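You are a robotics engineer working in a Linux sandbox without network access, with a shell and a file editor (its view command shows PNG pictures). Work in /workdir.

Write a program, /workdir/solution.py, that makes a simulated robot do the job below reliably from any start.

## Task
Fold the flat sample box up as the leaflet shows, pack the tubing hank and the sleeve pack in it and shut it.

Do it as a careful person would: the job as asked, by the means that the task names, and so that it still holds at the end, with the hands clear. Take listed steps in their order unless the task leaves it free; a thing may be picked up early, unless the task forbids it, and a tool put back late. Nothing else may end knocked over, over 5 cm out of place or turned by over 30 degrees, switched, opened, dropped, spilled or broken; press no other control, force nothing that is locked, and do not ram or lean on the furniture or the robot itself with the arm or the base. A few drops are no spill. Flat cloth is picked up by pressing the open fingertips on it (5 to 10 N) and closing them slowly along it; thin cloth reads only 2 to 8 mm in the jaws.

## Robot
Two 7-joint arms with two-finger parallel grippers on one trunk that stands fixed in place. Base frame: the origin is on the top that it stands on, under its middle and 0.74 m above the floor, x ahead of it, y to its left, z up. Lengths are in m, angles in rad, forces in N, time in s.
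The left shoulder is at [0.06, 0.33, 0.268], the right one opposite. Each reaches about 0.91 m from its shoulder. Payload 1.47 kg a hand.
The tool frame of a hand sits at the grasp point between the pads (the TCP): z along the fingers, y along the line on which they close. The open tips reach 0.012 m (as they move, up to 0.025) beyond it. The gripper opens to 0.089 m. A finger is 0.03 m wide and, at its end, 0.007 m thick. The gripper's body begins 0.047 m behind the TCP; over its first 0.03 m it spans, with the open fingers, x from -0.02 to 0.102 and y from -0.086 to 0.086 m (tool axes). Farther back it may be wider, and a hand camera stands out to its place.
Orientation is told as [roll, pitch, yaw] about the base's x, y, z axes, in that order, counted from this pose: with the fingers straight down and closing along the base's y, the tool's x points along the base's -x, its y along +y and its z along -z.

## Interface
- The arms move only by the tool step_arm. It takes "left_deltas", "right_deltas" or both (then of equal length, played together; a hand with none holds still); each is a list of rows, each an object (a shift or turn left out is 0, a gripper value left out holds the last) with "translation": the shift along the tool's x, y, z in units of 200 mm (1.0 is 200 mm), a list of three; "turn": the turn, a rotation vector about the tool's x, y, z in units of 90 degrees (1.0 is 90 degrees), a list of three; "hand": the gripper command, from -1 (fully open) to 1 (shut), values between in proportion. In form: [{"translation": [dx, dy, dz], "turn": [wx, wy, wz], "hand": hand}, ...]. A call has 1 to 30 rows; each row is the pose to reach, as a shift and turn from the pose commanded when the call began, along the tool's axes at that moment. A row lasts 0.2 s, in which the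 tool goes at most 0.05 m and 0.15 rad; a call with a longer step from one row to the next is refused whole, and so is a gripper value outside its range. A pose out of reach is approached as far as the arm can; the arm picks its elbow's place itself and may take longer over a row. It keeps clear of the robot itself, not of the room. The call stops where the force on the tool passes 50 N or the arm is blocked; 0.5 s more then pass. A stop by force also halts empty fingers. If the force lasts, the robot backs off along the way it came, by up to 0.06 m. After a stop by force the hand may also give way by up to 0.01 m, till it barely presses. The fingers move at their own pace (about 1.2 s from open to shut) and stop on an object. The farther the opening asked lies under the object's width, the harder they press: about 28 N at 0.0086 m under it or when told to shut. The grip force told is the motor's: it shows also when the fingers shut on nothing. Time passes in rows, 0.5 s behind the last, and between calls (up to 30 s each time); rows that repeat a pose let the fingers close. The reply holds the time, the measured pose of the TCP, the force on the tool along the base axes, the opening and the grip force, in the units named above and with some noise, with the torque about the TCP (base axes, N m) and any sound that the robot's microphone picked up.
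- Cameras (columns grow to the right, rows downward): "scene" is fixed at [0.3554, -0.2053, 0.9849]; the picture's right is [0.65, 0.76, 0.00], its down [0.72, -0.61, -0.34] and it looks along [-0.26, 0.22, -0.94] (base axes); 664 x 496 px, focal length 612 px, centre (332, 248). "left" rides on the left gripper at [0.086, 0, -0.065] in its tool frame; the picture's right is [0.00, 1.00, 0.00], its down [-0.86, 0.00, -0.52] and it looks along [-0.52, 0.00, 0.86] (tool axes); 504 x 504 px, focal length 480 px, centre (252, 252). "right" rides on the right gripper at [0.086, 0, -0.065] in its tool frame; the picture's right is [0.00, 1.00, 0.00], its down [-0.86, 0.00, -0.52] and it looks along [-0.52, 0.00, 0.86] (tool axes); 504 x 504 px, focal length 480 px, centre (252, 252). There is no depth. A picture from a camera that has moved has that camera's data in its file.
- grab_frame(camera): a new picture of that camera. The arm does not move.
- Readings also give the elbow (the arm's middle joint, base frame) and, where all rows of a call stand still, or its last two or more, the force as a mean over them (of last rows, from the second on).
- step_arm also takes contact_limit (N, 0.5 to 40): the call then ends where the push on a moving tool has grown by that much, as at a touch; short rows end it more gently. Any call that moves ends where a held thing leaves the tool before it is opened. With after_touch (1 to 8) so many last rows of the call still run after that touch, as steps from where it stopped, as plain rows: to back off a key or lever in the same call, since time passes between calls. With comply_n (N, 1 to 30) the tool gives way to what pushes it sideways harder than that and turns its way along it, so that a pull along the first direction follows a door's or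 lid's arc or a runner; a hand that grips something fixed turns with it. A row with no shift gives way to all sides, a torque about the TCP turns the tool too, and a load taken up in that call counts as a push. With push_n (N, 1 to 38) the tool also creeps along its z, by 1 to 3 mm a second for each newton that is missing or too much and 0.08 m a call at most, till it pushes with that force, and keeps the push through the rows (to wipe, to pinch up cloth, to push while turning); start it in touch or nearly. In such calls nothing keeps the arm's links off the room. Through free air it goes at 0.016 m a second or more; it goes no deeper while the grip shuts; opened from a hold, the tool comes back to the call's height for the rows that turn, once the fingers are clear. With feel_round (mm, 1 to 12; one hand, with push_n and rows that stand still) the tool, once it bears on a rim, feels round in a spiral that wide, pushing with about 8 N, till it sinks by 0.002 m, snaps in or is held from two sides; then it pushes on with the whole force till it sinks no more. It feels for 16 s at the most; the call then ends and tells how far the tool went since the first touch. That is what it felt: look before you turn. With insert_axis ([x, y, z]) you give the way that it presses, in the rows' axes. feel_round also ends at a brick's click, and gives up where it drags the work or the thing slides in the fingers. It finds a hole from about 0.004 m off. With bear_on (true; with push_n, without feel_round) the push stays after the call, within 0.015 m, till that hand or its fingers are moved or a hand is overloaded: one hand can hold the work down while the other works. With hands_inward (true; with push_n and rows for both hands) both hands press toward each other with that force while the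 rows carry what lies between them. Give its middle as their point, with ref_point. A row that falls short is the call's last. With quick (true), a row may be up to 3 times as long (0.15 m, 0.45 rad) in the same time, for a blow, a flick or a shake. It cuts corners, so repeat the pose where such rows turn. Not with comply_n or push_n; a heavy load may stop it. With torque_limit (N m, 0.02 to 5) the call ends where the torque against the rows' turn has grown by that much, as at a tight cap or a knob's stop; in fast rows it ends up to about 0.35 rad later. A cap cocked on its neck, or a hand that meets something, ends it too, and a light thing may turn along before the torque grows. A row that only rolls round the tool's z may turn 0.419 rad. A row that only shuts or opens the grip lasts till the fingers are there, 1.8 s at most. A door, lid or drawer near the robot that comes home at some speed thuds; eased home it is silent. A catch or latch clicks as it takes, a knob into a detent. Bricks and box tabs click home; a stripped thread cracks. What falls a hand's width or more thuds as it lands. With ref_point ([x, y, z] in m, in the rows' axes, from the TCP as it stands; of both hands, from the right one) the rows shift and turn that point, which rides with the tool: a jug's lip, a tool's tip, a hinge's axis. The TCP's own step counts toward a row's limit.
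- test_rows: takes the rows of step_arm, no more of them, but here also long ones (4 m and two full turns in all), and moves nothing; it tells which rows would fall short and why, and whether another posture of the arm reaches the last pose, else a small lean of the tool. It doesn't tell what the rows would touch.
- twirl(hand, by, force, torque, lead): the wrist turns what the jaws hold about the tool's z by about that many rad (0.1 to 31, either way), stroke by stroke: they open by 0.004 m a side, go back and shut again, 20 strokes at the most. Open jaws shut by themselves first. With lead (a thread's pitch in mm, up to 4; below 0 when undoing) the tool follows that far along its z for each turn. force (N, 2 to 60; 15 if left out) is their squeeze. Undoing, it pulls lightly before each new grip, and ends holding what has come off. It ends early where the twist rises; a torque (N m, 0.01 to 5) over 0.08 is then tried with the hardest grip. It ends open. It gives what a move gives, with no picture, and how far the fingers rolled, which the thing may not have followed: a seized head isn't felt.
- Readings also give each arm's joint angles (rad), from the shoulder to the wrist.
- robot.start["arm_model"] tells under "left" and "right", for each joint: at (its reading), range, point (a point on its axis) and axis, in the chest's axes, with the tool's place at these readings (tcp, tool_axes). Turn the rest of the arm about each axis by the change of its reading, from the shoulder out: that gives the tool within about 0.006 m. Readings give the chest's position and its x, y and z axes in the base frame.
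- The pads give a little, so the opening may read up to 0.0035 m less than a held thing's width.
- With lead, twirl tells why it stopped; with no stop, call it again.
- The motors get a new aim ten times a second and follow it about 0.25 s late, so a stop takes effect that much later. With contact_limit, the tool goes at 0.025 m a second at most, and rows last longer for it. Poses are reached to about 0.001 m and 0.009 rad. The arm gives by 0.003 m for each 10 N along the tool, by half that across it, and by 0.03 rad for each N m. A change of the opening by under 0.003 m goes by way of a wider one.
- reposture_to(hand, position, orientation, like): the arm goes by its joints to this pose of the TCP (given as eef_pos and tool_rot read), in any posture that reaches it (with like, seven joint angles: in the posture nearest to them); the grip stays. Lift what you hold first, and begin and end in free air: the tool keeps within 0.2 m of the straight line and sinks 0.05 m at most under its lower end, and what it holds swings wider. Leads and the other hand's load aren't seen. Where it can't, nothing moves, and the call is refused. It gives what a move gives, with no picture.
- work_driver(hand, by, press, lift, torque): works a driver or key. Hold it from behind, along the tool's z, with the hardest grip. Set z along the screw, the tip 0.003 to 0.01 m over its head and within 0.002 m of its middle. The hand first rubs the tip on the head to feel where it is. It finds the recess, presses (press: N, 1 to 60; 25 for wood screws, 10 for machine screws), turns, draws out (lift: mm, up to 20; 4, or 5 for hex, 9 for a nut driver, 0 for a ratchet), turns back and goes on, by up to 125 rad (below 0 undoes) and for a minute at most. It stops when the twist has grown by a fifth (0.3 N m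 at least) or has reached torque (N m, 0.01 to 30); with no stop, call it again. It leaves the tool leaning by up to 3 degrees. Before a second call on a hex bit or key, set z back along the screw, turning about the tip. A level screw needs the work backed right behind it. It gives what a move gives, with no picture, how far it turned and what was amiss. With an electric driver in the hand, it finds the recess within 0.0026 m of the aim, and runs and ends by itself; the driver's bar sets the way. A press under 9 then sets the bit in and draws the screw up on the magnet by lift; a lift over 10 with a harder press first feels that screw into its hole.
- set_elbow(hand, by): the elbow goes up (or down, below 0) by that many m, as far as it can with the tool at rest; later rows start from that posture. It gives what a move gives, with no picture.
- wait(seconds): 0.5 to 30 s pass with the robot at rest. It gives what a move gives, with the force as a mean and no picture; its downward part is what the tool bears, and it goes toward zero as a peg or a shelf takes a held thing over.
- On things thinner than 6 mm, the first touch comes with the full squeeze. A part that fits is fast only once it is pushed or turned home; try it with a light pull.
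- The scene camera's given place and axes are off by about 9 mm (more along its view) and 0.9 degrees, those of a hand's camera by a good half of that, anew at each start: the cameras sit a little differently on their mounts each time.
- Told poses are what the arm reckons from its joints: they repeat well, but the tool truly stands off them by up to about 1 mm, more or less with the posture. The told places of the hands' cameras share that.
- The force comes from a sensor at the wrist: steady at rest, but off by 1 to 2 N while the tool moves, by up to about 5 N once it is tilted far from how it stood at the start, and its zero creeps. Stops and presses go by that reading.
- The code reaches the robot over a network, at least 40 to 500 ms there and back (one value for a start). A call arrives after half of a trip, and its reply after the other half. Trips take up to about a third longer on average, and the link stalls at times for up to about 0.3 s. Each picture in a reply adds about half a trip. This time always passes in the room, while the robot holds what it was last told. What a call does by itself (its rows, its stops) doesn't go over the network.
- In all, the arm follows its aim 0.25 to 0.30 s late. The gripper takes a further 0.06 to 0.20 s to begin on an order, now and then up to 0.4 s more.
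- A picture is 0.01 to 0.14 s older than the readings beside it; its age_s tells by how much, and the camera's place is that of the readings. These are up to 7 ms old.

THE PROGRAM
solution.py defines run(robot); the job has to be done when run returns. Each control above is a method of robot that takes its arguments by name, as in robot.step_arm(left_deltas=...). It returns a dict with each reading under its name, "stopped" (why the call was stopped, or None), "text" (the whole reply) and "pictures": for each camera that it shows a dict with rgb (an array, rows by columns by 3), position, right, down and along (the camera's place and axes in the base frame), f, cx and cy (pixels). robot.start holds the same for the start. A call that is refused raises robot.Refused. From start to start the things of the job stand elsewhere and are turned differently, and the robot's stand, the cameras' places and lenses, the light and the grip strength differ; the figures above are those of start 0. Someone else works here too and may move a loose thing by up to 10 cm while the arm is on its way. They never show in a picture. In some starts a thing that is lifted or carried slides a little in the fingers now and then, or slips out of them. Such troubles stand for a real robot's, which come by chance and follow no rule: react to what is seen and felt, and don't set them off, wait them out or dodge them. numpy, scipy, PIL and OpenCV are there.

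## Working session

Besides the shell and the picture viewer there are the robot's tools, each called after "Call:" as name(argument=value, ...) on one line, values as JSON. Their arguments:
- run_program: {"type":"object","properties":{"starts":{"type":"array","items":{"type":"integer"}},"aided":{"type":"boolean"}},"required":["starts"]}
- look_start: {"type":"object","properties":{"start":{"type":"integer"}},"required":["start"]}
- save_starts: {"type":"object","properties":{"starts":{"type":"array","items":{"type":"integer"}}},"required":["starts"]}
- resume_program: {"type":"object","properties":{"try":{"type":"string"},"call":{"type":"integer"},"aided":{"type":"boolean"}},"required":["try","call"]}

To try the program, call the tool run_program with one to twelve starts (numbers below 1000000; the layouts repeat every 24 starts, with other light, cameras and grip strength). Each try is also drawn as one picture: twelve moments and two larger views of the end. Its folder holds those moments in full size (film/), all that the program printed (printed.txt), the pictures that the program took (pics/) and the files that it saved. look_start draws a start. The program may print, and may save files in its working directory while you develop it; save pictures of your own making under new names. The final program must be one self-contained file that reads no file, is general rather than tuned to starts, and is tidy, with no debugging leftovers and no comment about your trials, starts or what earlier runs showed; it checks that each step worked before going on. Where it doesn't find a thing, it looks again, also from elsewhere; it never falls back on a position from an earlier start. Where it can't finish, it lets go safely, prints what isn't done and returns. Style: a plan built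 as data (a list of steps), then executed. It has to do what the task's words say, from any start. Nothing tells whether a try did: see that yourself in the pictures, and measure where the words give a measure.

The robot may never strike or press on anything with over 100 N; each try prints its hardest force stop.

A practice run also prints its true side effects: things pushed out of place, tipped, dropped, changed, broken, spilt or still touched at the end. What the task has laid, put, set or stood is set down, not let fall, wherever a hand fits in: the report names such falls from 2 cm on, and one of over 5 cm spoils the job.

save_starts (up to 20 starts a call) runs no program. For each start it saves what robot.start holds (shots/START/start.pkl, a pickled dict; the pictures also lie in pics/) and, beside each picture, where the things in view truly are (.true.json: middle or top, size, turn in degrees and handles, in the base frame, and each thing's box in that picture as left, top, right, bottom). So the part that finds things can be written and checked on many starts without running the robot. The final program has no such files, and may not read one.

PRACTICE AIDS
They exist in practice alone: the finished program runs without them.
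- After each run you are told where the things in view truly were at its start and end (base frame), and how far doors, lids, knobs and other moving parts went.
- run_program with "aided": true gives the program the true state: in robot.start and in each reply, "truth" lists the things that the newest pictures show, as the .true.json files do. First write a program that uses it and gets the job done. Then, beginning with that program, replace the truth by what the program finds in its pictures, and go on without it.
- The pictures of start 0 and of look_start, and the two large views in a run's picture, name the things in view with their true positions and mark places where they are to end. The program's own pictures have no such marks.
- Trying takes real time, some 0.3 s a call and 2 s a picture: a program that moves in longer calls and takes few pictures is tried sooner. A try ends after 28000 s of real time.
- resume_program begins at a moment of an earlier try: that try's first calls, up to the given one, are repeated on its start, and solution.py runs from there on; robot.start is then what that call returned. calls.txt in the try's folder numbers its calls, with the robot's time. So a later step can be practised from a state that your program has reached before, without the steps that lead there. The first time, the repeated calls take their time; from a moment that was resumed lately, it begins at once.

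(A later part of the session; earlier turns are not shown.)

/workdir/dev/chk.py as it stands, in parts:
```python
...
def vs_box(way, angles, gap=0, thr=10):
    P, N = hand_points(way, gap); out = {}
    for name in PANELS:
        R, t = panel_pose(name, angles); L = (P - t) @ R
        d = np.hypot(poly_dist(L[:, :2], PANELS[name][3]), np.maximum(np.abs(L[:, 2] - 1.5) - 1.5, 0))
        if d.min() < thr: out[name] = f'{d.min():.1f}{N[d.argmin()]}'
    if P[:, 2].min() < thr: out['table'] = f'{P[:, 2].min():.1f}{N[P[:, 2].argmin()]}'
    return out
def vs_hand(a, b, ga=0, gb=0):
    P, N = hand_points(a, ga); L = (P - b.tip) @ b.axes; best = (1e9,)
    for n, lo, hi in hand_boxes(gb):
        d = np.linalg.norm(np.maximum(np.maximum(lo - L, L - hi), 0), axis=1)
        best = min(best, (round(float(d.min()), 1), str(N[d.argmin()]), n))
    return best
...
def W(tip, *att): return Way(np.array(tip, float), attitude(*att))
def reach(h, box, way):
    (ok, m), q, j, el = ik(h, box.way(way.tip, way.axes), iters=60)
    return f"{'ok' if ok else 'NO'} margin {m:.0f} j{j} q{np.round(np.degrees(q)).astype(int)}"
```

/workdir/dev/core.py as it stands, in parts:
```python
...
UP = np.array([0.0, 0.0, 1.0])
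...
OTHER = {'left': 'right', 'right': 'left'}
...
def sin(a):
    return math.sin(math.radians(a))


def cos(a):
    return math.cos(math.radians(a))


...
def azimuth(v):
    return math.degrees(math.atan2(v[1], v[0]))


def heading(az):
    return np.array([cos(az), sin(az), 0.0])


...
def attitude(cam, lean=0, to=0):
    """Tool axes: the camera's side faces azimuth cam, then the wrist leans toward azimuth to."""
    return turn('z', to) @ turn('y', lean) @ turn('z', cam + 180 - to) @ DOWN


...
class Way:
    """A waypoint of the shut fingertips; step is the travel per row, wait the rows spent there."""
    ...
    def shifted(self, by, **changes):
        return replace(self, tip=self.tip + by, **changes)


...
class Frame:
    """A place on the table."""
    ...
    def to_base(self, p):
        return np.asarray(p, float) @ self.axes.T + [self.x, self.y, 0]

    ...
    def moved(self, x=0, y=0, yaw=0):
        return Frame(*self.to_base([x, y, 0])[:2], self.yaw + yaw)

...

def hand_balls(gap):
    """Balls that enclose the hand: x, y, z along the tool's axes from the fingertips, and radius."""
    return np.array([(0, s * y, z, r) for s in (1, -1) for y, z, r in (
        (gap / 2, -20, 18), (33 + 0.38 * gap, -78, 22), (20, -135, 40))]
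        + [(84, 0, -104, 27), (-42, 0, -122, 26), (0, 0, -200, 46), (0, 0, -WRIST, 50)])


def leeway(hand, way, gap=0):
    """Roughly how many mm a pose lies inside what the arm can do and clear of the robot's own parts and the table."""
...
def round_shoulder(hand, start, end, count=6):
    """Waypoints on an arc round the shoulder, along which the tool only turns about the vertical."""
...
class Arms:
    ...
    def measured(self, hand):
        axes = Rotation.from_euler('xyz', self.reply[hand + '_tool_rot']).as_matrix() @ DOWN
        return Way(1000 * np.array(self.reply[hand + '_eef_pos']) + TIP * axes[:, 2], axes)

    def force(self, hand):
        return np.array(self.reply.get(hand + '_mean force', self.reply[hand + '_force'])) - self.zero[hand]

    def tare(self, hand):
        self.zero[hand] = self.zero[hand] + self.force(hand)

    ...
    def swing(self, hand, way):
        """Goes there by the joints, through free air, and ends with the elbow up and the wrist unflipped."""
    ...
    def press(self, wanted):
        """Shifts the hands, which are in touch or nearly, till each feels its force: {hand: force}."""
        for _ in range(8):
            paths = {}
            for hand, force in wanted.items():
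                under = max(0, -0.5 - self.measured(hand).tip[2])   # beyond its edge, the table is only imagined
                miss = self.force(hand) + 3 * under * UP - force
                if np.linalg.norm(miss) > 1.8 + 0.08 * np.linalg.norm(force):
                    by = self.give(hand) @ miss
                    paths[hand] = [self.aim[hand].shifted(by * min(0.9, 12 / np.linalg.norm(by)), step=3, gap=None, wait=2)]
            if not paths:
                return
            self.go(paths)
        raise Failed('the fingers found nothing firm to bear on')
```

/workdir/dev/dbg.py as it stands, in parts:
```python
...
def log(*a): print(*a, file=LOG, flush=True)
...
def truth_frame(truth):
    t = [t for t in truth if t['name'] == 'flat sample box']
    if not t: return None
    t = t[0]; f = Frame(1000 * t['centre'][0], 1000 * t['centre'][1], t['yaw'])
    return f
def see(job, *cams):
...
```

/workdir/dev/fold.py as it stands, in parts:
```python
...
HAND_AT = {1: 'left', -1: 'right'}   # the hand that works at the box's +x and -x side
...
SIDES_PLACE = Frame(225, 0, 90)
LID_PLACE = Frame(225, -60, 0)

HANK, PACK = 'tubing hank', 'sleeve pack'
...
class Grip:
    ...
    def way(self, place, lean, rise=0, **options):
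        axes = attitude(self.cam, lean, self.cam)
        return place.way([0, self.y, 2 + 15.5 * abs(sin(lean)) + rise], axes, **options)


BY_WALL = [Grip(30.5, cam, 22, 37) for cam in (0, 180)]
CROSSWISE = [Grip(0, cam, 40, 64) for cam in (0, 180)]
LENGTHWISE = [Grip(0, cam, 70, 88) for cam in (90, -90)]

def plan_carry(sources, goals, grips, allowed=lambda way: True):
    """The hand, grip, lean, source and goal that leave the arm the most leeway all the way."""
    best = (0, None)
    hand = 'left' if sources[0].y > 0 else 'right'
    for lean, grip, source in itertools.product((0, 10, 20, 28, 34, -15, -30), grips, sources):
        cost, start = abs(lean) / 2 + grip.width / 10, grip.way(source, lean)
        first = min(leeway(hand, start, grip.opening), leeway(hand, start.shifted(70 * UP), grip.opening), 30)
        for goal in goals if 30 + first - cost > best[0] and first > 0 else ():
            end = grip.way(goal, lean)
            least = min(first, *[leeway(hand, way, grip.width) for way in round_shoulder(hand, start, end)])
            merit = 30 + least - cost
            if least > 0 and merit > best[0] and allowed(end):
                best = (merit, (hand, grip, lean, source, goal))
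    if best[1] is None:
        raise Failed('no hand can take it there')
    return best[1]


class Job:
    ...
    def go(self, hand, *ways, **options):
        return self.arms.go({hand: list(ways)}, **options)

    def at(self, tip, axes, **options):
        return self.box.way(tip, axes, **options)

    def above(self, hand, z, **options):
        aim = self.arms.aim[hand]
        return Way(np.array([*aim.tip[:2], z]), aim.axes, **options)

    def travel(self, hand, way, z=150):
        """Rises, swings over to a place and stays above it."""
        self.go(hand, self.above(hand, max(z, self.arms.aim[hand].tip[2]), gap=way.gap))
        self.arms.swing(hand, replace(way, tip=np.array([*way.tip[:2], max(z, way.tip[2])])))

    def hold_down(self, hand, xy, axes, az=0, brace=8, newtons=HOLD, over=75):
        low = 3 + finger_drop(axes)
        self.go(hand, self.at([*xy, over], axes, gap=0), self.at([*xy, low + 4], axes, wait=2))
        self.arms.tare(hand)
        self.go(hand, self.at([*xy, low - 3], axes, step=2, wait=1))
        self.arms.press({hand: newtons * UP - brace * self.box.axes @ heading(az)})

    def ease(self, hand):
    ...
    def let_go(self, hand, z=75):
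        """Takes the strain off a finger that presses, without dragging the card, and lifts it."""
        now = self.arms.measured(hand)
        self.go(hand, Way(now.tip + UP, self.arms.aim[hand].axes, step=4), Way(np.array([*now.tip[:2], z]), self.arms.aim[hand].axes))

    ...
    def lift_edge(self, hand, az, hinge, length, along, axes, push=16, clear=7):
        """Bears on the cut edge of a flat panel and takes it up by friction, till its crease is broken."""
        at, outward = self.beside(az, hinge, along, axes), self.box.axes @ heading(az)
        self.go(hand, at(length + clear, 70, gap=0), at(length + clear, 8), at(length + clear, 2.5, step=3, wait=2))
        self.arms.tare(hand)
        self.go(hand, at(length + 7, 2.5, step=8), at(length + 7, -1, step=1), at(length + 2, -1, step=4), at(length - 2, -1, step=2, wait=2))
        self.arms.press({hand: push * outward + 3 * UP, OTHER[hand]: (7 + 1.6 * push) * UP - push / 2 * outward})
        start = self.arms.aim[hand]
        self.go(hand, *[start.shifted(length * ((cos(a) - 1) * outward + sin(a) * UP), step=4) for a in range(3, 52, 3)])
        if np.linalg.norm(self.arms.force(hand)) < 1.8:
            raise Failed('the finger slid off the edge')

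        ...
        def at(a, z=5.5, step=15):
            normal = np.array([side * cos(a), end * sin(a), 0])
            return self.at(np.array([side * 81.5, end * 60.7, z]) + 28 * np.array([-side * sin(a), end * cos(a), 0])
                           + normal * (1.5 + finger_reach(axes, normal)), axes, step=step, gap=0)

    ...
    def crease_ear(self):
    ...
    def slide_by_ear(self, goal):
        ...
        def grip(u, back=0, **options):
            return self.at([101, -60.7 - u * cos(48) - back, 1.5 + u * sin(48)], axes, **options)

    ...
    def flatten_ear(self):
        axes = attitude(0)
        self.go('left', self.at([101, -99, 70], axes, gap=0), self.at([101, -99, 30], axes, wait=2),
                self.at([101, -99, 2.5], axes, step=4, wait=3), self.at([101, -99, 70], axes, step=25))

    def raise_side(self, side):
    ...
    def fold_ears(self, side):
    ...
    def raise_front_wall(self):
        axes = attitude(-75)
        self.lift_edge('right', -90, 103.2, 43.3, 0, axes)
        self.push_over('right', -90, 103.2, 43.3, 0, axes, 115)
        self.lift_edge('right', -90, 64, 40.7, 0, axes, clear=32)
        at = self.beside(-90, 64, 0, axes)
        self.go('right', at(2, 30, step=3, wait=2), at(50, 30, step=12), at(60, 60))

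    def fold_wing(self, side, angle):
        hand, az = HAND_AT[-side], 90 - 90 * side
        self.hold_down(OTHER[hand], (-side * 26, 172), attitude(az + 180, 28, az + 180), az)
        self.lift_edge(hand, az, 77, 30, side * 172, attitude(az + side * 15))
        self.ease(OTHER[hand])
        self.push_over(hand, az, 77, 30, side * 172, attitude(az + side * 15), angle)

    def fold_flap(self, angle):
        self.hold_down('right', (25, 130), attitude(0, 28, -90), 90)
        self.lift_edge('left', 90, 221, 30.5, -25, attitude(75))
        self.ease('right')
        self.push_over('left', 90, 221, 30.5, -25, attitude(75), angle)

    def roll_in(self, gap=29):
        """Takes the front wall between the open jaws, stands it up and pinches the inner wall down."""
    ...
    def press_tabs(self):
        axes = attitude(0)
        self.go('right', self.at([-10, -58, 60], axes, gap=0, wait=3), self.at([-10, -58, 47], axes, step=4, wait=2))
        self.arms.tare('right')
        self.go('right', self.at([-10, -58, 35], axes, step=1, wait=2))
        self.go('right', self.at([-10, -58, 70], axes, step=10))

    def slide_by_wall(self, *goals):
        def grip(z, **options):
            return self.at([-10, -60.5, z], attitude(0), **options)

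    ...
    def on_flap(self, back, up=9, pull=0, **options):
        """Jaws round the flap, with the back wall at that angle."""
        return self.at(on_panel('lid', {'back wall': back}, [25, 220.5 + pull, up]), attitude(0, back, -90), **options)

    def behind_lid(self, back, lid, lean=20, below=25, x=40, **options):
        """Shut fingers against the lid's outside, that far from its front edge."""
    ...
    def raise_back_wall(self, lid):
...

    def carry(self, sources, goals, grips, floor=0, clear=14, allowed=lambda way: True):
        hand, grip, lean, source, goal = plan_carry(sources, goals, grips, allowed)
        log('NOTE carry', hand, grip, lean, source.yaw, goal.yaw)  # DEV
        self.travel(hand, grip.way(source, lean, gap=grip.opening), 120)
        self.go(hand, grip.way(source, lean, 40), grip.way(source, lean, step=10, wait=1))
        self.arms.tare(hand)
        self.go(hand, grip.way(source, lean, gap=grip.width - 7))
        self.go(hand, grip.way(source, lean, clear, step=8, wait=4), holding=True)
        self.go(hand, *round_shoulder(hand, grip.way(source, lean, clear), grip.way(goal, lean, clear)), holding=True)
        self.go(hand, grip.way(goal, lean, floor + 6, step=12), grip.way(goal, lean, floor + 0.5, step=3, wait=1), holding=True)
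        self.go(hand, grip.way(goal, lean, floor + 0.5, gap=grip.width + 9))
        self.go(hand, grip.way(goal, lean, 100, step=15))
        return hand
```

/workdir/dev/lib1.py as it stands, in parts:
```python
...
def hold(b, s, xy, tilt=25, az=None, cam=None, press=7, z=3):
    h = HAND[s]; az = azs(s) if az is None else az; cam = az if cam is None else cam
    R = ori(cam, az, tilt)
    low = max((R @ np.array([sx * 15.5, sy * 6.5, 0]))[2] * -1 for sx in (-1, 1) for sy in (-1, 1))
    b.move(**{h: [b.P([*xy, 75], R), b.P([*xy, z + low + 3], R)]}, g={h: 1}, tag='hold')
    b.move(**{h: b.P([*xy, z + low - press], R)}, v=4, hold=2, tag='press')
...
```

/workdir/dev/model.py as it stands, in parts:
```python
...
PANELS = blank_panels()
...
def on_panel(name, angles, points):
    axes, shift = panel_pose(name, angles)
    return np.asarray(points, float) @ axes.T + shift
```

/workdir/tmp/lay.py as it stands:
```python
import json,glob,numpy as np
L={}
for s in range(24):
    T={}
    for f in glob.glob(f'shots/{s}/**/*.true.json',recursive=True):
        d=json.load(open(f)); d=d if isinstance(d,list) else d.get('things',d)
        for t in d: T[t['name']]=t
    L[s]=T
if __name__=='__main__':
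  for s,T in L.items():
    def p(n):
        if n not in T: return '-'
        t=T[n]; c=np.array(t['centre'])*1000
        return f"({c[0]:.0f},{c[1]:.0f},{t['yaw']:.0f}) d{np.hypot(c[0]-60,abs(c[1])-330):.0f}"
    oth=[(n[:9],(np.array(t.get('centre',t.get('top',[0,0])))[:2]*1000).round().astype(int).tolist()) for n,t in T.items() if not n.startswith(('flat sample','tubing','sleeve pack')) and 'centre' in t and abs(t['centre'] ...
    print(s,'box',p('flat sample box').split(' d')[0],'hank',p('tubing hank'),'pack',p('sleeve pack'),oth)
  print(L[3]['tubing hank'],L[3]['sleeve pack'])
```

```bash
cd /workdir; cat dev/x19.py dev/dbg.py dev/mk.sh dev/last.sh dev/sum.sh
```

```text
# variant: (left wing, flap, right wing, mode)
VAR = {64: (166, 138, 166, 'plain'), 94: (153, 146, 153, 'plain'), 103: (153, 138, 128, 'funnel'), 84: (100, 172, 100, 'two'),
       99: (166, 131, 166, 'plain'), 101: (166, 172, 128, 'funnel'), 73: (115, 172, 115, 'two'), 76: (100, 150, 100, 'two')}
def truth(j, *cams):
    out = {}
    for c in cams:
        for t in j.robot.grab_frame(camera=c)['truth']: out[t['name'].replace('flat sample box ', '')] = t
        D.n += 1
    return out
def frame(t): return Frame(1000 * t['centre'][0], 1000 * t['centre'][1], t['yaw'])
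def run(robot):
    j = Job(robot); j.box = truth_frame(robot.start['truth']); a = j.arms; A = attitude
    LWA, FLA, RWA, mode = VAR[round(j.box.yaw)]; log('NOTE', LWA, FLA, RWA, mode)
    T = {t['name']: t for t in robot.start['truth']}
    ext = j.box.to_base([(*p, 0) for v in PANELS.values() for p in v[3]])[:, 0].max(); SIDES_PLACE = Frame(float(np.clip(ext - 50, 240, 285)), 0, 90)
    a.swing('left', Way(np.array([330., 170, 250]), A(0))); a.swing('right', Way(np.array([330., -240, 250]), A(0)))
    T.update(truth(j, 'left', 'right', 'scene'))
    PARK = Frame(255, 290, 90)
    j.carry([frame(T[PACK])], [PARK, PARK.moved(yaw=180)], CROSSWISE + LENGTHWISE)
    j.travel('left', Way(np.array([310., 130, 130]), A(0))); j.travel('right', Way(np.array([310., -190, 130]), A(0)))
    j.box = see(j, 'left')
    j.crease_ear(); see(j, 'left')
    j.slide_by_ear(SIDES_PLACE); j.box = see(j, 'left'); j.flatten_ear(); j.box = see(j, 'left')
    for s in (1, -1):
        j.raise_side(s); see(j, HAND_AT[s])
        j.fold_ears(s); j.box = see(j, HAND_AT[s])
        j.let_go(HAND_AT[-s], 70)
        if s > 0: j.go('right', j.at([-140, 0, 110], A(195)))
    j.go('right', j.at([-100, -150, 110], A(-90)))
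    j.travel('left', j.at([5, 26, 0], A(60, 32, 60)), 110); j.hold_down('left', (5, 26), A(60, 32, 60), -90)
    j.raise_front_wall(); j.box = see(j, 'right')
    for k in range(3):
        try: j.roll_in(); break
        except Failed as e: log('NOTE', e); j.box = see(j, 'right'); j.go('right', j.at([-10, -150, 90], A(0)))
    j.box = see(j, 'right')
    j.press_tabs(); j.let_go('left', 100); j.travel('left', Way(np.array([300., 280, 160]), A(30))); j.box = see(j, 'right')
    j.slide_by_wall(Frame(285, -35, 55), LID_PLACE); j.box = see(j, 'right')
    j.travel('left', j.at([-125, 172, 0], A(165), gap=0)); j.travel('right', j.at([40, 150, 0], A(0, 28, 0), gap=0))
    j.fold_wing(-1, LWA); see(j, 'left')
    j.let_go('right', 60); j.go('right', j.at([25, 110, 75], A(0, 28, -90))); j.travel('left', j.at([25, 275, 80], A(75)))
    j.fold_flap(FLA); see(j, 'left')
    j.let_go('right', 75); j.travel('right', j.at([130, 172, 80], A(15))); j.travel('left', j.at([-40, 180, 80], A(180, 28, 180)))
    j.fold_wing(1, RWA); j.box = see(j, 'right')
    j.let_go('left', 75)
    j.travel('right', j.at([20, -8, 0], A(-90, 20, -90), gap=0)); j.travel('left', j.on_flap(0, 60, gap=36))
    j.raise_back_wall(31 if mode == 'two' else 6)
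    j.let_go('right', 75); j.box = see(j, 'right')
    def brace(x, y):
        R = A(-90, 15, -90); p = np.array([x, y - 15.5 * cos(15), 44.5 - 15.5 * sin(15)])
        j.travel('right', j.at(p, R, gap=0), 110)
        j.go('right', j.at(p + 30 * UP, R), j.at(p + 4 * UP, R, wait=2)); a.tare('right'); j.go('right', j.at(p - 2 * UP, R, step=2, wait=1))
        a.press({'right': 18 * UP - 2 * j.box.axes @ heading(90)})
    X = 0
    def push(lid, **o): return j.behind_lid(88, lid, 20 + lid / 9, 30, X, **o)
    if mode == 'two':
        j.go('left', a.aim['left'].shifted(30 * j.box.axes @ heading(90))); j.travel('left', Way(np.array([300., 280, 160]), A(30)))
        j.go('right', j.at([-10, -60, 90], A(0)))
        j.slide_by_wall(Frame(262, -35, 45), Frame(238, 0, 90)); j.box = see(j, 'right')
        T.update(truth(j, 'scene', 'left')); B = j.box
        try:
            j.carry([replace(frame(T[HANK]), yaw=y) for y in range(0, 360, 20)], [B.moved(-25, 2, y) for y in (-90, -50, -130)], BY_WALL, 3, 52, lambda w: (w.axes[:, 2] @ B.axes)[1] > -.1)
            j.travel('right', Way(np.array([300., -220, 160]), A(0)))
            j.carry([frame(T[PACK])], [B.moved(44, 2, y) for y in (90, -90)], LENGTHWISE, 3, 52)
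        except Failed as e: log('NOTE', e)
        j.box = see(j, 'left'); T.update(truth(j, 'left', 'scene'))
        b0, l0 = T['back wall']['now'], T['lid']['now']
        def wings(b, l, x, up=0, **o):
            out = {}
            for s in (1, -1):
                R = A(90 - 115 * s, 8, 90 - 90 * s); p = on_panel('lid', {'back wall': b, 'lid': l}, [s * (x + 16.8), 188, 19.5])
                out[HAND_AT[s]] = j.at(p + (up - 2) * UP, R, gap=0, **o)
            return out
        def both(*ws): a.go({h: [w[h] for w in ws] for h in HANDS})
        for h, w in wings(b0, l0, 112).items(): j.travel(h, w, 190)
        both(wings(b0, l0, 112, wait=2)); a.tare('left'); a.tare('right')
        both(wings(b0, l0, 85, step=5), wings(b0, l0, 75.5, step=3, wait=2)); see(j, 'scene')
        both(*[wings(b, l0, 75.5, step=8) for b in np.linspace(b0, 92, 9)]); see(j, 'scene')
        both(*[wings(92, l, 75.5, step=8) for l in np.linspace(l0, 38, 6)]); see(j, 'scene')
        both(*[wings(92, l, 75.5, step=4) for l in np.linspace(38, 66, 6)]); see(j, 'scene')
        both(wings(92, 66, 82, step=2), wings(92, 66, 100, step=8), wings(92, 66, 110, 70)); j.box = see(j, 'scene') or j.box
        brace(-30, -53.3); X = 10
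        j.travel('left', push(55, gap=0), 150); j.go('left', push(55), push(66, step=4)); see(j, 'right')
    else:
        if mode == 'funnel':
            R = A(0, 30, 0); p = np.array([89.4, 38, 36.75]); X = 40
            j.travel('right', j.at(p, R, gap=0), 110)
            j.go('right', j.at(p + 30 * UP, R), j.at(p + 4 * UP, R, wait=2)); a.tare('right'); j.go('right', j.at(p - 2 * UP, R, step=2, wait=1))
            a.press({'right': 22 * UP + 2 * heading(0)})
        else: brace(30, -53.3)
        j.go('left', *[j.behind_lid(t, 0, x=40 - (t - 30) * (40 - X) / 60, step=15) for t in range(30, 91, 10)])
        j.go('left', *[push(t, step=8) for t in range(5, 21, 5)], *[push(t, step=4) for t in range(25, 41, 5)]); see(j, 'right')
        j.go('left', *[push(t, step=4) for t in range(45, 56, 5)]); see(j, 'right')
        if mode == 'funnel':
            j.let_go('right', 60); j.go('right', j.at([130, -60, 70], R)); X = 0; j.go('left', push(55, step=8)); j.box = see(j, 'right'); brace(30, -53.3)
        j.go('left', *[push(t, step=3) for t in (60, 65)]); see(j, 'right')
    j.go('left', *[push(t, step=2) for t in (70, 74)]); see(j, 'right')
    j.go('left', *[push(t, step=2, wait=1) for t in (77, 79)]); see(j, 'right')
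    now = a.measured('right'); back = j.box.axes @ [0, -1, 0]
    j.go('right', Way(now.tip + 2 * UP, a.aim['right'].axes, step=3), Way(now.tip + 4 * UP + 25 * back, a.aim['right'].axes, step=8), Way(now.tip + 40 * UP + 50 * back, a.aim['right'].axes))
    j.go('left', *[push(t, step=2, wait=1) for t in (85, 88)]); see(j, 'right')
    j.let_go('left', 150); see(j, 'right'); j.robot.wait(seconds=8); D.n += 1; see(j, 'right', 'scene')


# ---- DEV
np.set_printoptions(precision=1, suppress=True)
LOG = open('log.txt', 'w')
def log(*a): print(*a, file=LOG, flush=True)
SHORT = {'right side': 'RS', 'left side': 'LS', 'right front ear': 'RFE', 'left front ear': 'LFE', 'right back ear': 'RBE', 'left back ear': 'LBE',
         'front wall': 'FW', 'wall top': 'WT', 'inner wall': 'IW', 'back wall': 'BW', 'lid': 'LID', 'lid flap': 'FLAP', 'right lid wing': 'RW', 'left lid wing': 'LW'}
STATE = open('state.txt', 'w')
DATA = open('data.txt', 'w')
class D: n = 0; job = None; tag = ''; quiet = False
def DBG(arms, hands, q=False):
    D.n += 1; f = getattr(D.job, 'box', None) or Frame(); r = arms.reply
    s = f"#{D.n} {r['time']:.0f}s {D.tag}"; D.tag = ''
    for h in hands:
        m = arms.measured(h)
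        s += f" | {h[0]} {f.to_local(m.tip)} e{(m.tip - arms.aim[h].tip) @ f.axes} F{arms.force(h) @ f.axes} g{arms.gap(h):.1f}"
        print(repr((D.n, h, [float(v) for v in r[h + '_joint angles']], (m.tip - arms.aim[h].tip).round(2).tolist(), rotvec(m.axes @ arms.aim[h].axes.T).round(4).tolist(), arms.force(h).tolist(), list(r[h + '_wrist_torque']), m.tip.round(2).tolist(), m.axes[:, 2].round(4).tolist())), file=DATA, flush=True)
        if q or abs(r[h + "_joint angles"][0]) > 2 or r[h + "_joint angles"][5] < 0: s += ' q' + str(np.round(np.degrees(r[h + '_joint angles'])).astype(int))
    extra = [l[:230] for l in r['text'].split('\n') if not l.startswith(('left_', 'right_', 'chest', 'time', 'stops so', 'left joints', 'right joints'))]
    log(s.replace('  ', ' ').replace('  ', ' ').replace('[ ', '['), *extra); keep(D.job)
def keep(job):
    f = job.box or Frame()
    print(repr((D.n, [float(f.x), float(f.y), float(f.yaw)], {h: (w.tip.tolist(), w.axes.tolist()) for h, w in job.arms.aim.items()})), file=STATE, flush=True)
def resume(robot):
    j = Job(robot); n, f, aims = RESUME; D.n = n; j.box = Frame(*f)
    if aims: j.arms.aim = {h: Way(np.array(t), np.array(R)) for h, (t, R) in aims.items()}
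    return j
def truth_frame(truth):
    t = [t for t in truth if t['name'] == 'flat sample box']
    if not t: return None
    t = t[0]; f = Frame(1000 * t['centre'][0], 1000 * t['centre'][1], t['yaw'])
    return f
def see(job, *cams):
    out = {}; f = None
    for c in cams:
        r = job.robot.grab_frame(camera=c); D.n += 1
        for t in r.get('truth', []):
            n = t['name'].replace('flat sample box ', '')
            if n in SHORT: out[SHORT[n]] = round(t['now'])
            if n == 'flat sample box': f = truth_frame([t]); out['box'] = (np.round(job.box.to_local(1000 * np.array(t['centre']))).tolist(), round(wrap(t['yaw'] - job.box.yaw)), t['tilt'])
    log(f'#{D.n} SEE', ' '.join(f'{k}={v}' for k, v in sorted(out.items()))); keep(job)
    return f
MODELS = {'left': {'point': [[0.06, 0.33, 0.0], [0.06, 0.33, 0.0], [0.0168, 0.3661, 0.2876], [0.0567, 0.3335, 0.2977], [0.3275, 0.1122, 0.2663], [0.3275, 0.1122, 0.2663], [0.3863, 0.064, 0.1693]], 'axis': [[0.0, 0.0, -1.0], [0.6409, 0.7676, 0.0], [0.1476, -0.1232, -0.9814], [0.6327, 0.7744, -0.0021], [-0.7366, 0.6027, 0.307], [0.6331, 0.774, -0.0004], [-0.0002, 0.0007, 1.0]], 'at': [0.69569, -0.19338, -0.01082, 2.07624, -0.00175, 1.25821, -2.45585]}, 'right': {'point': [[0.06, -0.33, 0.0], [0.06, -0.33, 0.0], [0.0391, -0.2806, 0.2881], [0.0887, -0.2966, 0.2944], [0.4092, -0.4172, 0.2166], [0.4092, -0.4172, 0.2166], [0.4795, -0.4465, 0.1196]], 'axis': [[0.0, 0.0, 1.0], [0.9209, 0.3897, 0.0], [-0.0713, 0.1684, 0.9831], [0.3194, 0.9376, -0.1375], [0.8338, -0.347, -0.4293], [0.384, 0.9233, -0.0006], [0.0009, -0.001, -1.0]], 'at': [-1.17042, -0.18396, 0.8505, 2.14117, 0.15219, 1.12574, 2.74924]}}
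#!/bin/bash
# mk.sh experiment.py [run call]
cd /workdir
{ cat dev/core.py dev/model.py dev/fold.py dev/dbg.py
if [ -n "$2" ]; then echo "RESUME = $(grep "^($3, " $(find runs/$2* -name state.txt) | tail -1)"; fi
cat $1; } > solution.py
python3 -m py_compile solution.py; date
#!/bin/bash
# last.sh [from-line] : logs of the newest run (all its starts)
n=$(ls /workdir/runs | tail -1 | cut -c1-3)
for d in /workdir/runs/${n}_*; do echo $d; tail -n +${1:-1} $d/log.txt | cut -c1-${2:-210}; done; date
#!/bin/bash
# sum.sh [first call] : SEE lines (changes only) and events of the newest run
python3 - "$@" <<'P'
import sys,glob,re,os
first=int(sys.argv[1]) if len(sys.argv)>1 else 0
n=sorted(os.listdir('/workdir/runs'))[-1][:3]
for d in sorted(glob.glob(f'/workdir/runs/{n}_*')):
    print(d[-12:]); last={}; L=open(d+'/log.txt').read().split('\n'); out=[]
    for l in L:
        m=re.match(r'#(\d+)',l); show=not m or int(m.group(1))>=first
        if ' SEE ' in l:
            kv=dict(re.findall(r'(\w+)=(-?\d+)',l)); ch=' '.join(f'{k}{v}' for k,v in kv.items() if abs(int(v)-int(last.get(k,0)))>1)
            last.update({k:v for k,v in kv.items() if abs(int(v)-int(last.get(k,0)))>1})
            b=re.search(r'box=\(\[(.*?), (.*?), (.*?)\], (.*?), (.*?)\)',l)
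            off=b and (abs(float(b[1]))>1 or abs(float(b[2]))>1 or abs(float(b[4]))>1 or float(b[5])>1)
            if show and (ch or off): out.append(l.split()[0]+' '+ch+(f' box({float(b[1]):.0f},{float(b[2]):.0f},{b[4]},t{b[5]})' if off else ''))
        elif show and re.search('heard|reach|limit|blocked|NOTE',l): out.append(l.split()[0]+' '+re.search('(heard|out of reach|passed its|blocked|NOTE).{0,110}|$',l)[0])
    print(' | '.join(out)); print('  last:',L[-2][:170])
P
date
```

```bash
cd /workdir
cat dev/chk.py; tail -5 runs/071_start9/printed.txt | cut -c1-400; tail -3 runs/071_start9/log.txt | cut -c1-250; cat runs/071_start9/calls.txt | tail -2 | cut -c1-400
```

```text
"""offline clearance + IK checks"""
import sys, pickle; sys.path.insert(0, '/workdir/dev')
exec(open('/workdir/dev/core.py').read()); exec(open('/workdir/dev/model.py').read())
from kin import Kin
np.set_printoptions(precision=1, suppress=True)
def tip_len(gap):
    s = (gap / 2 - 44.46 + 35.465) / 55
    return 55 * math.sqrt(1 - s * s) + 59.098 + 61.5 - 149.8
def hand_boxes(gap=0):
    g = gap / 2; d = tip_len(0) - tip_len(gap); B = []
    for s in (1, -1):
        def y(a, b): return sorted((s * a, s * b))
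        B += [('pad', (-15.5, 15.5), y(g, g + 6.5), (d, d + 40)), ('stem', (-8, 8), y(g, g + 12.5), (d + 8, d + 40))]
        for k in range(4): B.append(('widen', (-10, 10), y(g + 4 * k, g + 12.5 + 4.4 * (k + .5)), (d + 40 + 4.5 * k, d + 44.5 + 4.5 * k)))
        B.append(('knuckle', (-17, 17), y(0, 52 + g * .77), (58 + d, 100)))
    B += [('body', (-20, 20), (-53, 53), (68, 102)), ('body2', (-37, 37), (-53, 53), (100, 175)), ('cam', (35, 102), (-22, 22), (84, 125)),
          ('blackbox', (-58, -35), (-20, 20), (100, 147)), ('wrist', (-45, 45), (-45, 45), (175, 300))]
    return [(n, np.array([x[0], yy[0], -h[1]]), np.array([x[1], yy[1], -h[0]])) for n, x, yy, h in B]
def hand_points(way, gap=0):
    P = []; N = []
    for n, lo, hi in hand_boxes(gap):
        ax = [np.linspace(lo[i], hi[i], max(2, int((hi[i] - lo[i]) / 5) + 1)) for i in range(3)]
        G = np.stack(np.meshgrid(*ax, indexing='ij'), -1).reshape(-1, 3)
        G = G[((G == lo) | (G == hi)).any(1)]; P.append(G); N += [n] * len(G)
    return np.concatenate(P) @ way.axes.T + way.tip, np.array(N)
def poly_dist(P, poly):
    A = np.array(poly, float); Bv = np.roll(A, -1, 0) - A
    D = P[:, None] - A; t = np.clip((D * Bv).sum(-1) / (Bv * Bv).sum(-1), 0, 1)
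    d = np.linalg.norm(D - t[..., None] * Bv, axis=-1).min(1)
    c = Bv[:, 0] * D[..., 1] - Bv[:, 1] * D[..., 0]
    return np.where((c >= 0).all(1) | (c <= 0).all(1), 0, d)
def vs_box(way, angles, gap=0, thr=10):
    P, N = hand_points(way, gap); out = {}
    for name in PANELS:
        R, t = panel_pose(name, angles); L = (P - t) @ R
        d = np.hypot(poly_dist(L[:, :2], PANELS[name][3]), np.maximum(np.abs(L[:, 2] - 1.5) - 1.5, 0))
        if d.min() < thr: out[name] = f'{d.min():.1f}{N[d.argmin()]}'
    if P[:, 2].min() < thr: out['table'] = f'{P[:, 2].min():.1f}{N[P[:, 2].argmin()]}'
    return out
def vs_hand(a, b, ga=0, gb=0):
    P, N = hand_points(a, ga); L = (P - b.tip) @ b.axes; best = (1e9,)
    for n, lo, hi in hand_boxes(gb):
        d = np.linalg.norm(np.maximum(np.maximum(lo - L, L - hi), 0), axis=1)
        best = min(best, (round(float(d.min()), 1), str(N[d.argmin()]), n))
    return best
START = pickle.load(open('/workdir/shots/0/start.pkl', 'rb')); KIN = {h: Kin(START, h) for h in HANDS}
def ik(h, way, q=None, iters=200, null=0.05):
    k = KIN[h]; p = (way.tip - TIP * way.axes[:, 2]) / 1000; mid = k.lim.mean(1); half = (k.lim[:, 1] - k.lim[:, 0]) / 2
    seeds = [q] if q is not None else [np.array([a, -0.7, b, 2.4, 0, 1.3, c]) for a in (-.5, .8) for b in (0, .8) for c in (-2, 0, 2)]
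    best = None
    for q in seeds:
        q = np.array(q, float)
        for it in range(iters):
            t, R, P, A = k.fk(q); e = np.r_[p - t, 0.3 * rotvec(way.axes @ R.T)]
            J = np.r_[np.cross(A, t - P).T, 0.3 * A.T]; Ji = J.T @ np.linalg.inv(J @ J.T + 1e-4 * np.eye(6))
            dq = Ji @ e + (np.eye(7) - Ji @ J) @ (-((q - mid) / half) ** 7) * (null if it < iters - 10 else 0)
            q = np.clip(q + dq * min(1, 0.3 / (np.abs(dq).max() + 1e-9)), k.lim[:, 0], k.lim[:, 1])
        m = np.degrees(np.minimum(q - k.lim[:, 0], k.lim[:, 1] - q)); ok = np.linalg.norm(e) < 1e-3
        if best is None or (ok, m.min()) > best[0]: best = ((ok, m.min()), q, int(m.argmin()) + 1, P[3])
    return best
def W(tip, *att): return Way(np.array(tip, float), attitude(*att))
def reach(h, box, way):
    (ok, m), q, j, el = ik(h, box.way(way.tip, way.axes), iters=60)
    return f"{'ok' if ok else 'NO'} margin {m:.0f} j{j} q{np.round(np.degrees(q)).astype(int)}"
           ~~~~~~~~~~~~^^
Refused: it found no way there; nothing moved
#141 292s | r [-9.9 -57.5 69.1] e[0.1 0.5 -0.9] F[-0.3 0.2 -0.4] g0.0
#142 294s | l [4.1 26.8 99.7] e[-0.7 0.7 -0.3] F[0.9 0.1 0.7] g0.0
#143 295s | l [4.1 27. 149.8] e[-0.7 0.9 -0.2] F[0.5 -0.4 0.4] g0.0
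142 294.1 s step_arm
143 295.0 s step_arm
```

```bash
cd /workdir; python3 - <<'E'
import re
s=open('dev/core.py').read()
s=s.replace("""                under = max(0, -0.5 - self.measured(hand).tip[2])   # beyond its edge, the table is only imagined
                miss = self.force(hand) + 3 * under * UP - force
""","""                miss = self.force(hand) - force
""")
s=s.replace('''def hand_balls(gap):''','''def shortening(gap):
    """How far the open fingertips stay behind the shut ones."""
    return 54.3 - math.sqrt(55 ** 2 - (gap / 2 - 9) ** 2)


def hand_balls(gap):''')
open('dev/core.py','w').write(s)
s=open('dev/fold.py').read()
s=s.replace("""        self.go(hand, self.above(hand, max(z, self.arms.aim[hand].tip[2]), gap=way.gap))
        self.arms.swing(hand, replace(way, tip=np.array([*way.tip[:2], max(z, way.tip[2])])))
""","""        self.go(hand, self.above(hand, max(z, self.arms.aim[hand].tip[2]), gap=way.gap))
        goal = replace(way, tip=np.array([*way.tip[:2], max(z, way.tip[2])]))
        try:
            self.arms.swing(hand, goal)
        except self.robot.Refused:
            log('NOTE refused')  # DEV
            aim = self.arms.aim[hand]
            self.go(hand, Way(aim.tip + [40, 0, 30], attitude(azimuth(aim.axes[:, 0]))))
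            self.arms.swing(hand, goal)
""")
s=s.replace("""        self.go(hand, at(length + 7, 2.5, step=8), at(length + 7, -1, step=1), at(length + 2, -1, step=4), at(length - 2, -1, step=2, wait=2))
        self.arms.press({hand: push * outward + 3 * UP, OTHER[hand]: (7 + 1.6 * push) * UP - push / 2 * outward})
""","""        self.go(hand, at(length + 7, 2.5, step=8), at(length + 7, -1, step=1), at(length + 3, -1, step=4), at(length + 3, -4, step=1.5, wait=2))
        on_table = self.arms.force(hand)[2] > 5   # beyond the table's edge the card droops
        z = -1 if on_table else -4
        self.go(hand, at(length + 3, z, step=3), at(length - 2, z, step=2, wait=2))
        self.arms.press({hand: push * outward + 3 * on_table * UP, OTHER[hand]: (7 + 1.6 * push) * UP - push / 2 * outward})
""")
s=s.replace("LID_PLACE = Frame(225, -60, 0)","LID_PLACE = Frame(222, -45, 0)")
s=s.replace("""    def carry(self""","""    def astride(self, back, lid, along, lean, x=10, gap=76, **options):
        \"\"\"Open jaws across the lid: the rear fingertip bears on its outside that far from its crease.\"\"\"
        axes, angles = attitude(180, lean, 90), {'back wall': back, 'lid': lid}
        if back + lid + lean < 90:
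            rear = on_panel('lid', angles, [x, 222, 0]) + (118 - along) * axes[:, 2]
        else:
            rear = on_panel('lid', angles, [x, 103 + along, 0])
        return self.at(rear - gap / 2 * axes[:, 1] + shortening(gap) * axes[:, 2], axes, gap=gap, **options)

    def carry(self""")
open('dev/fold.py','w').write(s)
E
cat > tmp/c2.py <<'E'
exec(open('/workdir/dev/chk.py').read())
class D: pass
MODELS=None
exec(open('/workdir/dev/fold.py').read())
j=Job.__new__(Job); j.box=Frame()
ang={k:90 for k in PANELS}; ang.update({'flap':63,'floor':0})
H=W([78+15.5*cos(28),-30,44-15.5*sin(28)],0,28,0)
print(attitude(180,0,90), 'holder', reach('right',LID_PLACE,H), leeway('right',LID_PLACE.way(H.tip,H.axes)))
for b,l,s,lean in [(38,0,92,0),(60,0,92,0),(88,0,95,0),(88,30,95,0),(88,50,95,0),(90,60,85,-6),(90,68,70,-10),(90,69,55,-6),(90,69,43,-3),(90,76,41,-3.5),(90,82,41,-1.5),(90,88,43,2),(90,88,60,3),(90,90,95,3)]:
    w=j.astride(b,l,s,lean); ang.update({'back wall':b,'lid':l})
    print(b,l,s,lean,w.tip,vs_box(w,ang,76,6),vs_hand(w,H,76,0),'H',{k:v for k,v in vs_box(H,ang,0,4).items() if k!='right side'},reach('left',LID_PLACE,w)[:14],round(leeway('left',LID_PLACE.way(w.tip,w.axes),76)))
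E
python3 tmp/c2.py; python3 tmp/lay.py | cut -c1-150
```

```text
[[-1.  0.  0.]
 [ 0.  1.  0.]
 [ 0.  0. -1.]] holder ok margin 56 j4 q[-77 -45 105 125  53  84  -4] 174.34238748039684
38 0 92 0 [ 10.  151.4  64. ] {'lid': '0.9pad', 'flap': '0.7stem'} (92.0, 'knuckle', 'body2') H {} ok margin 17 j 65
60 0 92 0 [ 10.  106.3 104. ] {'lid': '0.5pad', 'flap': '1.8pad'} (72.0, 'knuckle', 'blackbox') H {} ok margin 27 j 75
88 0 95 0 [ 10.   33.  128.8] {'lid': '0.1pad', 'flap': '1.0stem'} (59.0, 'blackbox', 'blackbox') H {} ok margin 40 j 87
88 30 95 0 [ 10.  -15.9 117.5] {'lid': '0.0pad'} (47.8, 'blackbox', 'blackbox') H {} ok margin 48 j 93
88 50 95 0 [ 10.  -42.2  97.6] {'lid': '0.0pad'} (38.4, 'blackbox', 'blackbox') H {} ok margin 52 j 95
90 60 85 -6 [ 10.  -45.9  72.8] {'lid': '0.0pad'} (26.8, 'blackbox', 'blackbox') H {} ok margin 58 j 98
90 68 70 -10 [ 10.  -36.4  54.1] {'lid': '0.0pad'} (19.5, 'blackbox', 'blackbox') H {'right wing': '0.0pad'} ok margin 60 j 92
90 69 55 -6 [ 10.  -23.8  50.1] {'lid': '0.0pad', 'flap': '0.0pad'} (19.4, 'blackbox', 'blackbox') H {'right wing': '0.0pad'} ok margin 53 j 79
90 69 43 -3 [ 10.  -13.2  47.8] {'lid': '0.0pad', 'flap': '0.0pad'} (19.4, 'blackbox', 'blackbox') H {'right wing': '0.0pad'} ok margin 47 j 70
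90 76 41 -3.5 [ 10.  -12.9  42. ] {'wall top': '4.6pad', 'lid': '0.0pad', 'flap': '0.0pad'} (19.4, 'blackbox', 'blackbox') H {'right wing': '0.0pad'} ok margin 48 j 68
90 82 41 -1.5 [ 10.  -14.2  39.1] {'wall top': '3.3pad', 'inner wall': '4.8pad', 'lid': '0.0pad', 'flap': '0.0pad'} (19.5, 'blackbox', 'blackbox') H {'right wing': '0.0pad'} ok margin 46 j 67
90 88 43 2 [ 10.  -17.2  37.3] {'front wall': '5.8pad', 'wall top': '4.1pad', 'inner wall': '5.5pad', 'lid': '0.0pad', 'flap': '0.9pad'} (19.4, 'blackbox', 'blackbox') H {'lid': '1.0pad', 'right wing': '0.0pad'} ok margin 43 j 65
90 88 60 3 [ 10.  -34.3  38.5] {'lid': '0.0pad'} (19.4, 'blackbox', 'blackbox') H {'lid': '1.0pad', 'right wing': '0.0pad'} ok margin 45 j 73
90 90 95 3 [ 10.  -69.3  36.4] {'lid': '0.0pad'} (19.5, 'blackbox', 'blackbox') H {'lid': '2.2pad', 'right wing': '3.5pad'} ok margin 53 j 95
0 box (168,-45,58) hank (191,-287,-128) d138 pack (202,204,30) d190 []
1 box (186,-116,96) hank (215,-300,-102) d158 pack (295,160,-26) d290 []
2 box (204,-60,64) hank (226,-322,129) d166 pack (1,148,129) d191 []
3 box (197,-48,94) hank (203,-279,-18) d152 pack (32,187,43) d146 []
4 box (165,-39,110) hank (261,-258,168) d214 pack (207,204,-92) d194 []
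5 box (159,-19,99) hank (196,-301,-92) d139 pack (106,161,65) d175 []
6 box (165,-48,106) hank (252,-227,100) d218 pack (113,159,-71) d179 []
7 box (161,-41,82) hank (185,-273,-148) d137 pack (218,220,33) d193 []
8 box (216,-59,74) hank (186,-371,162) d133 pack (223,150,-159) d243 []
9 box (197,-16,103) hank (152,-256,91) d118 pack (151,253,-135) d119 []
10 box (175,-83,82) hank (257,-316,44) d197 pack (23,104,-99) d229 []
11 box (189,-40,76) hank (216,-278,152) d164 pack (108,175,106) d162 []
12 box (132,-105,96) hank (223,-302,38) d165 pack (119,106,82) d232 []
13 box (250,-114,101) hank (220,-376,-145) d166 pack (188,91,-36) d271 []
14 box (179,-103,92) hank (257,-326,61) d197 pack (141,218,-170) d138 []
15 box (168,-83,84) hank (203,-314,-82) d144 pack (90,188,-140) d145 []
16 box (220,-92,75) hank (225,-339,159) d165 pack (143,97,112) d247 []
17 box (126,90,-87) hank (228,330,-44) d168 pack (39,-151,166) d180 [('leaflet', [514, 70])]
18 box (150,52,-95) hank (245,287,144) d190 pack (313,-115,-118) d332 [('leaflet', [509, 149])]
19 box (158,-88,74) hank (196,-346,57) d137 pack (162,245,-126) d133 []
20 box (262,-65,73) hank (229,-285,44) d175 pack (313,204,161) d283 []
21 box (256,-103,107) hank (223,-319,74) d163 pack (254,94,-131) d306 []
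22 box (197,-75,112) hank (193,-325,28) d133 pack (93,141,-77) d192 []
23 box (197,-23,109) hank (205,-285,-137) d152 pack (238,175,49) d236 []
{'name': 'tubing hank', 'centre': [0.203, -0.279, 0.009], 'size': [0.084, 0.084, 0.017], 'yaw': -18.0, 'tilt': 0, 'foot_top_z': [0.0, 0.017]} {'name':
```

```bash
cd /workdir; python3 - <<'E'
s=open('dev/fold.py').read()
s=s.replace("def plan_carry(sources, goals, grips, allowed=lambda way: True):","def plan_carry(sources, goals, grips, clear, allowed):")
s=s.replace("least = min(first, *[leeway(hand, way, grip.width) for way in round_shoulder(hand, start, end)])",
 "arc = round_shoulder(hand, start.shifted(clear * UP), end.shifted(clear * UP))\n            least = min(first, *[leeway(hand, way, grip.width) for way in (*arc, end)])")
s=s.replace("plan_carry(sources, goals, grips, allowed)","plan_carry(sources, goals, grips, clear, allowed)")
open('dev/fold.py','w').write(s)
E
cat > dev/x20.py <<'E'
# variant: (flap, right wing, mode)
VAR = {58: (128, 166, 'E'), 96: (115, 166, 'E'), 110: (138, 166, 'E'), 99: (128, 166, 'E'), 106: (150, 166, 'plain'), 82: (152, 128, 'funnel'),
       84: (135, 166, 'E'), 92: (172, 128, 'funnel')}
def truth(j, *cams):
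    out = {}
    for c in cams:
        for t in j.robot.grab_frame(camera=c)['truth']: out[t['name'].replace('flat sample box ', '')] = t
        D.n += 1
    return out
def frame(t): return Frame(1000 * t['centre'][0], 1000 * t['centre'][1], t['yaw'])
def run(robot):
    try: run1(robot)
    except Exception as e:
        import traceback; log('NOTE CRASH', repr(e)[:100], [(f.name, f.lineno) for f in traceback.extract_tb(e.__traceback__)][1:4])
def run1(robot):
    j = Job(robot); j.box = truth_frame(robot.start['truth']); a = j.arms; A = attitude
    FLA, RWA, mode = VAR[round(j.box.yaw)]; log('NOTE', FLA, RWA, mode)
    T = {t['name']: t for t in robot.start['truth']}
    ext = j.box.to_base([(*p, 0) for v in PANELS.values() for p in v[3]])[:, 0].max(); SIDES_PLACE = Frame(float(np.clip(ext - 50, 240, 285)), 0, 90)
    a.swing('left', Way(np.array([330., 170, 250]), A(0))); a.swing('right', Way(np.array([330., -240, 250]), A(0)))
    T.update(truth(j, 'left', 'right', 'scene'))
    PARK = Frame(255, 300, 90)
    j.carry([frame(T[PACK])], [PARK, PARK.moved(yaw=180)], CROSSWISE + LENGTHWISE)
    j.travel('left', Way(np.array([310., 130, 130]), A(0))); j.travel('right', Way(np.array([310., -190, 130]), A(0)))
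    j.box = see(j, 'left')
    j.crease_ear()
    j.slide_by_ear(SIDES_PLACE); j.box = see(j, 'left'); j.flatten_ear()
    for s in (1, -1):
        j.raise_side(s)
        j.fold_ears(s); j.box = see(j, HAND_AT[s])
        j.let_go(HAND_AT[-s], 70)
        if s > 0: j.go('right', j.at([-140, 0, 110], A(195)))
    j.go('right', j.at([-100, -150, 110], A(-90)))
    j.travel('left', j.at([5, 26, 0], A(60, 32, 60)), 110); j.hold_down('left', (5, 26), A(60, 32, 60), -90)
    j.raise_front_wall(); j.box = see(j, 'right')
    for k in range(3):
        try: j.roll_in(); break
        except Failed as e: log('NOTE', e); j.box = see(j, 'right'); j.go('right', j.at([-10, -150, 90], A(0)))
    j.box = see(j, 'right')
    j.press_tabs(); j.let_go('left', 100); j.travel('left', Way(np.array([300., 280, 160]), A(30))); j.box = see(j, 'right')
    j.slide_by_wall(Frame(285, -30, 55), LID_PLACE); j.box = see(j, 'right')
    j.travel('left', j.at([-125, 172, 0], A(165), gap=0)); j.travel('right', j.at([40, 150, 0], A(0, 28, 0), gap=0))
    j.fold_wing(-1, 166)
    j.let_go('right', 60); j.go('right', j.at([25, 110, 75], A(0, 28, -90))); j.travel('left', j.at([25, 275, 80], A(75)))
    j.fold_flap(FLA); see(j, 'left')
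    j.let_go('right', 75); j.travel('right', j.at([130, 172, 80], A(15))); j.travel('left', j.at([-40, 180, 80], A(180, 28, 180)))
    j.fold_wing(1, RWA); j.box = see(j, 'right')
    j.let_go('left', 75)
    j.travel('right', j.at([20, -8, 0], A(-90, 20, -90), gap=0)); j.travel('left', j.on_flap(0, 60, gap=36))
    j.raise_back_wall(6)
    j.let_go('right', 75); j.box = see(j, 'right')
    j.go('left', a.aim['left'].shifted(30 * j.box.axes @ heading(90))); j.travel('left', Way(np.array([320., 280, 170]), A(0)))
    T.update(truth(j, 'scene', 'left')); B = j.box
    try:
        j.carry([replace(frame(T[HANK]), yaw=y) for y in range(0, 360, 20)], [B.moved(-25, 2, y) for y in (-90, -50, -130)], BY_WALL, 3, 52, lambda w: (w.axes[:, 2] @ B.axes)[1] > -.1)
        j.travel('right', Way(np.array([300., -260, 160]), A(0)))
        j.carry([frame(T[PACK])], [B.moved(44, 2, y) for y in (90, -90)], LENGTHWISE, 3, 140)
    except Failed as e: log('NOTE', e)
    j.box = see(j, 'left')
    def stand(R, p, force):
        j.travel('right', j.at(p, R, gap=0), 110)
        j.go('right', j.at(p + 30 * UP, R), j.at(p + 4 * UP, R, wait=2)); a.tare('right'); j.go('right', j.at(p - 2 * UP, R, step=2, wait=1))
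        a.press({'right': force})
    def brace(x, y): stand(A(-90, 15, -90), np.array([x, y - 15.5 * cos(15), 44.5 - 15.5 * sin(15)]), 18 * UP - 2 * heading(90))
    def push(lid, **o): return j.behind_lid(88, lid, 20 + lid / 9, 30, X, **o)
    if mode == 'E':
        S = j.astride; w = S(30, 0, 92, 0).shifted(j.box.axes @ [0, 8, 0])
        j.travel('left', w, 190)
        stand(A(0, 28, 0), np.array([79 + 15.5 * cos(28), -30, 44 - 15.5 * sin(28)]), 27 * UP + 2 * heading(0))
        j.go('left', w, *[S(b, 0, 92, 0, step=12) for b in range(35, 89, 6)], *[S(89, l, 95, 0, step=10) for l in range(2, 36, 6)], *[S(89, l, 95, 0, step=5) for l in (40, 45, 50, 55)])
        j.go('left', S(90, 60, 85, -6, step=5), S(90, 68, 70, -10, step=5, wait=1)); see(j, 'scene')
        j.go('left', S(90, 69, 55, -6, step=3, wait=2))
        j.go('left', S(90, 69, 43, -3, step=3, wait=2)); see(j, 'scene')
        j.go('left', S(90, 76, 41, -3.5, step=2, wait=2))
        j.go('left', S(90, 82, 41, -1.5, step=2, wait=2)); see(j, 'scene')
        j.go('left', S(90, 87, 43, 2, step=2), S(90, 86, 62, 3, step=4, wait=2)); see(j, 'scene')
        j.let_go('right', 55); j.go('right', j.at([150, -50, 90], A(0, 28, 0)))
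        j.go('left', S(90, 87, 95, 3, step=5), S(90, 91, 95, 3, step=1.5, wait=3)); see(j, 'scene')
    else:
        X = 40 if mode == 'funnel' else 0
        w = j.behind_lid(30, 0, gap=0).shifted(j.box.axes @ [0, 8, 0]); j.travel('left', w, 190)
        if mode == 'funnel': R = A(0, 30, 0); stand(R, np.array([89.4, 38, 36.75]), 22 * UP + 2 * heading(0))
        else: brace(30, -53.3)
        j.go('left', w, *[j.behind_lid(t, 0, x=40 - (t - 30) * (40 - X) / 60, step=15) for t in range(30, 91, 10)])
        j.go('left', *[push(t, step=8) for t in range(5, 21, 5)], *[push(t, step=4) for t in range(25, 56, 5)]); see(j, 'right')
        if mode == 'funnel':
            j.go('left', push(60, step=4), push(64, step=4)); j.let_go('right', 60); j.go('right', j.at([130, -60, 70], R)); j.box = see(j, 'right'); brace(-20, -53.3)
        j.go('left', *[push(t, step=3) for t in (64, 67)]); see(j, 'right')
        j.go('left', *[push(t, step=2) for t in (70, 74)], *[push(t, step=2, wait=1) for t in (77, 79)]); see(j, 'right')
        now = a.measured('right'); R = a.aim['right'].axes
        j.go('right', Way(now.tip + 2 * UP, R, step=3), Way(now.tip + [0, -15, 5], R, step=8), Way(now.tip + [110, -25, 20], R))
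        j.go('left', *[push(t, step=2, wait=1) for t in (85, 88)]); see(j, 'right')
    j.let_go('left', 150); see(j, 'scene'); j.robot.wait(seconds=20); D.n += 1; see(j, 'left', 'scene')
E
sh dev/mk.sh dev/x20.py
cat > tmp/p2.py <<'E'
exec(open('/workdir/dev/chk.py').read())
class D: pass
MODELS=None
exec(open('/workdir/dev/fold.py').read())
B=LID_PLACE; PARK=Frame(255,300,90)
print(plan_carry([PARK],[B.moved(44,2,y) for y in (90,-90)],LENGTHWISE,140,lambda w:True))
for x,y in [(191,-287),(215,-300),(261,-258),(196,-301),(252,-227),(185,-273),(203,-314),(257,-326)]:
    r=plan_carry([Frame(x,y,a) for a in range(0,360,20)],[B.moved(-25,2,y) for y in (-90,-50,-130)],BY_WALL,52,lambda w:(w.axes[:,2]@B.axes)[1]>-.1); print(r[1].cam,r[2],r[3].yaw,r[4].yaw)
E
python3 tmp/p2.py
```

```text
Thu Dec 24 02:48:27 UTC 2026
('left', Grip(y=0, cam=-90, width=70, opening=88), 10, Frame(x=255, y=300, yaw=90), Frame(x=np.float64(266.0), y=np.float64(-43.0), yaw=90))
0 20 0 -90
0 20 0 -90
0 0 240 -50
0 20 0 -90
0 0 0 -50
0 20 0 -90
0 20 0 -90
0 10 0 -50
```

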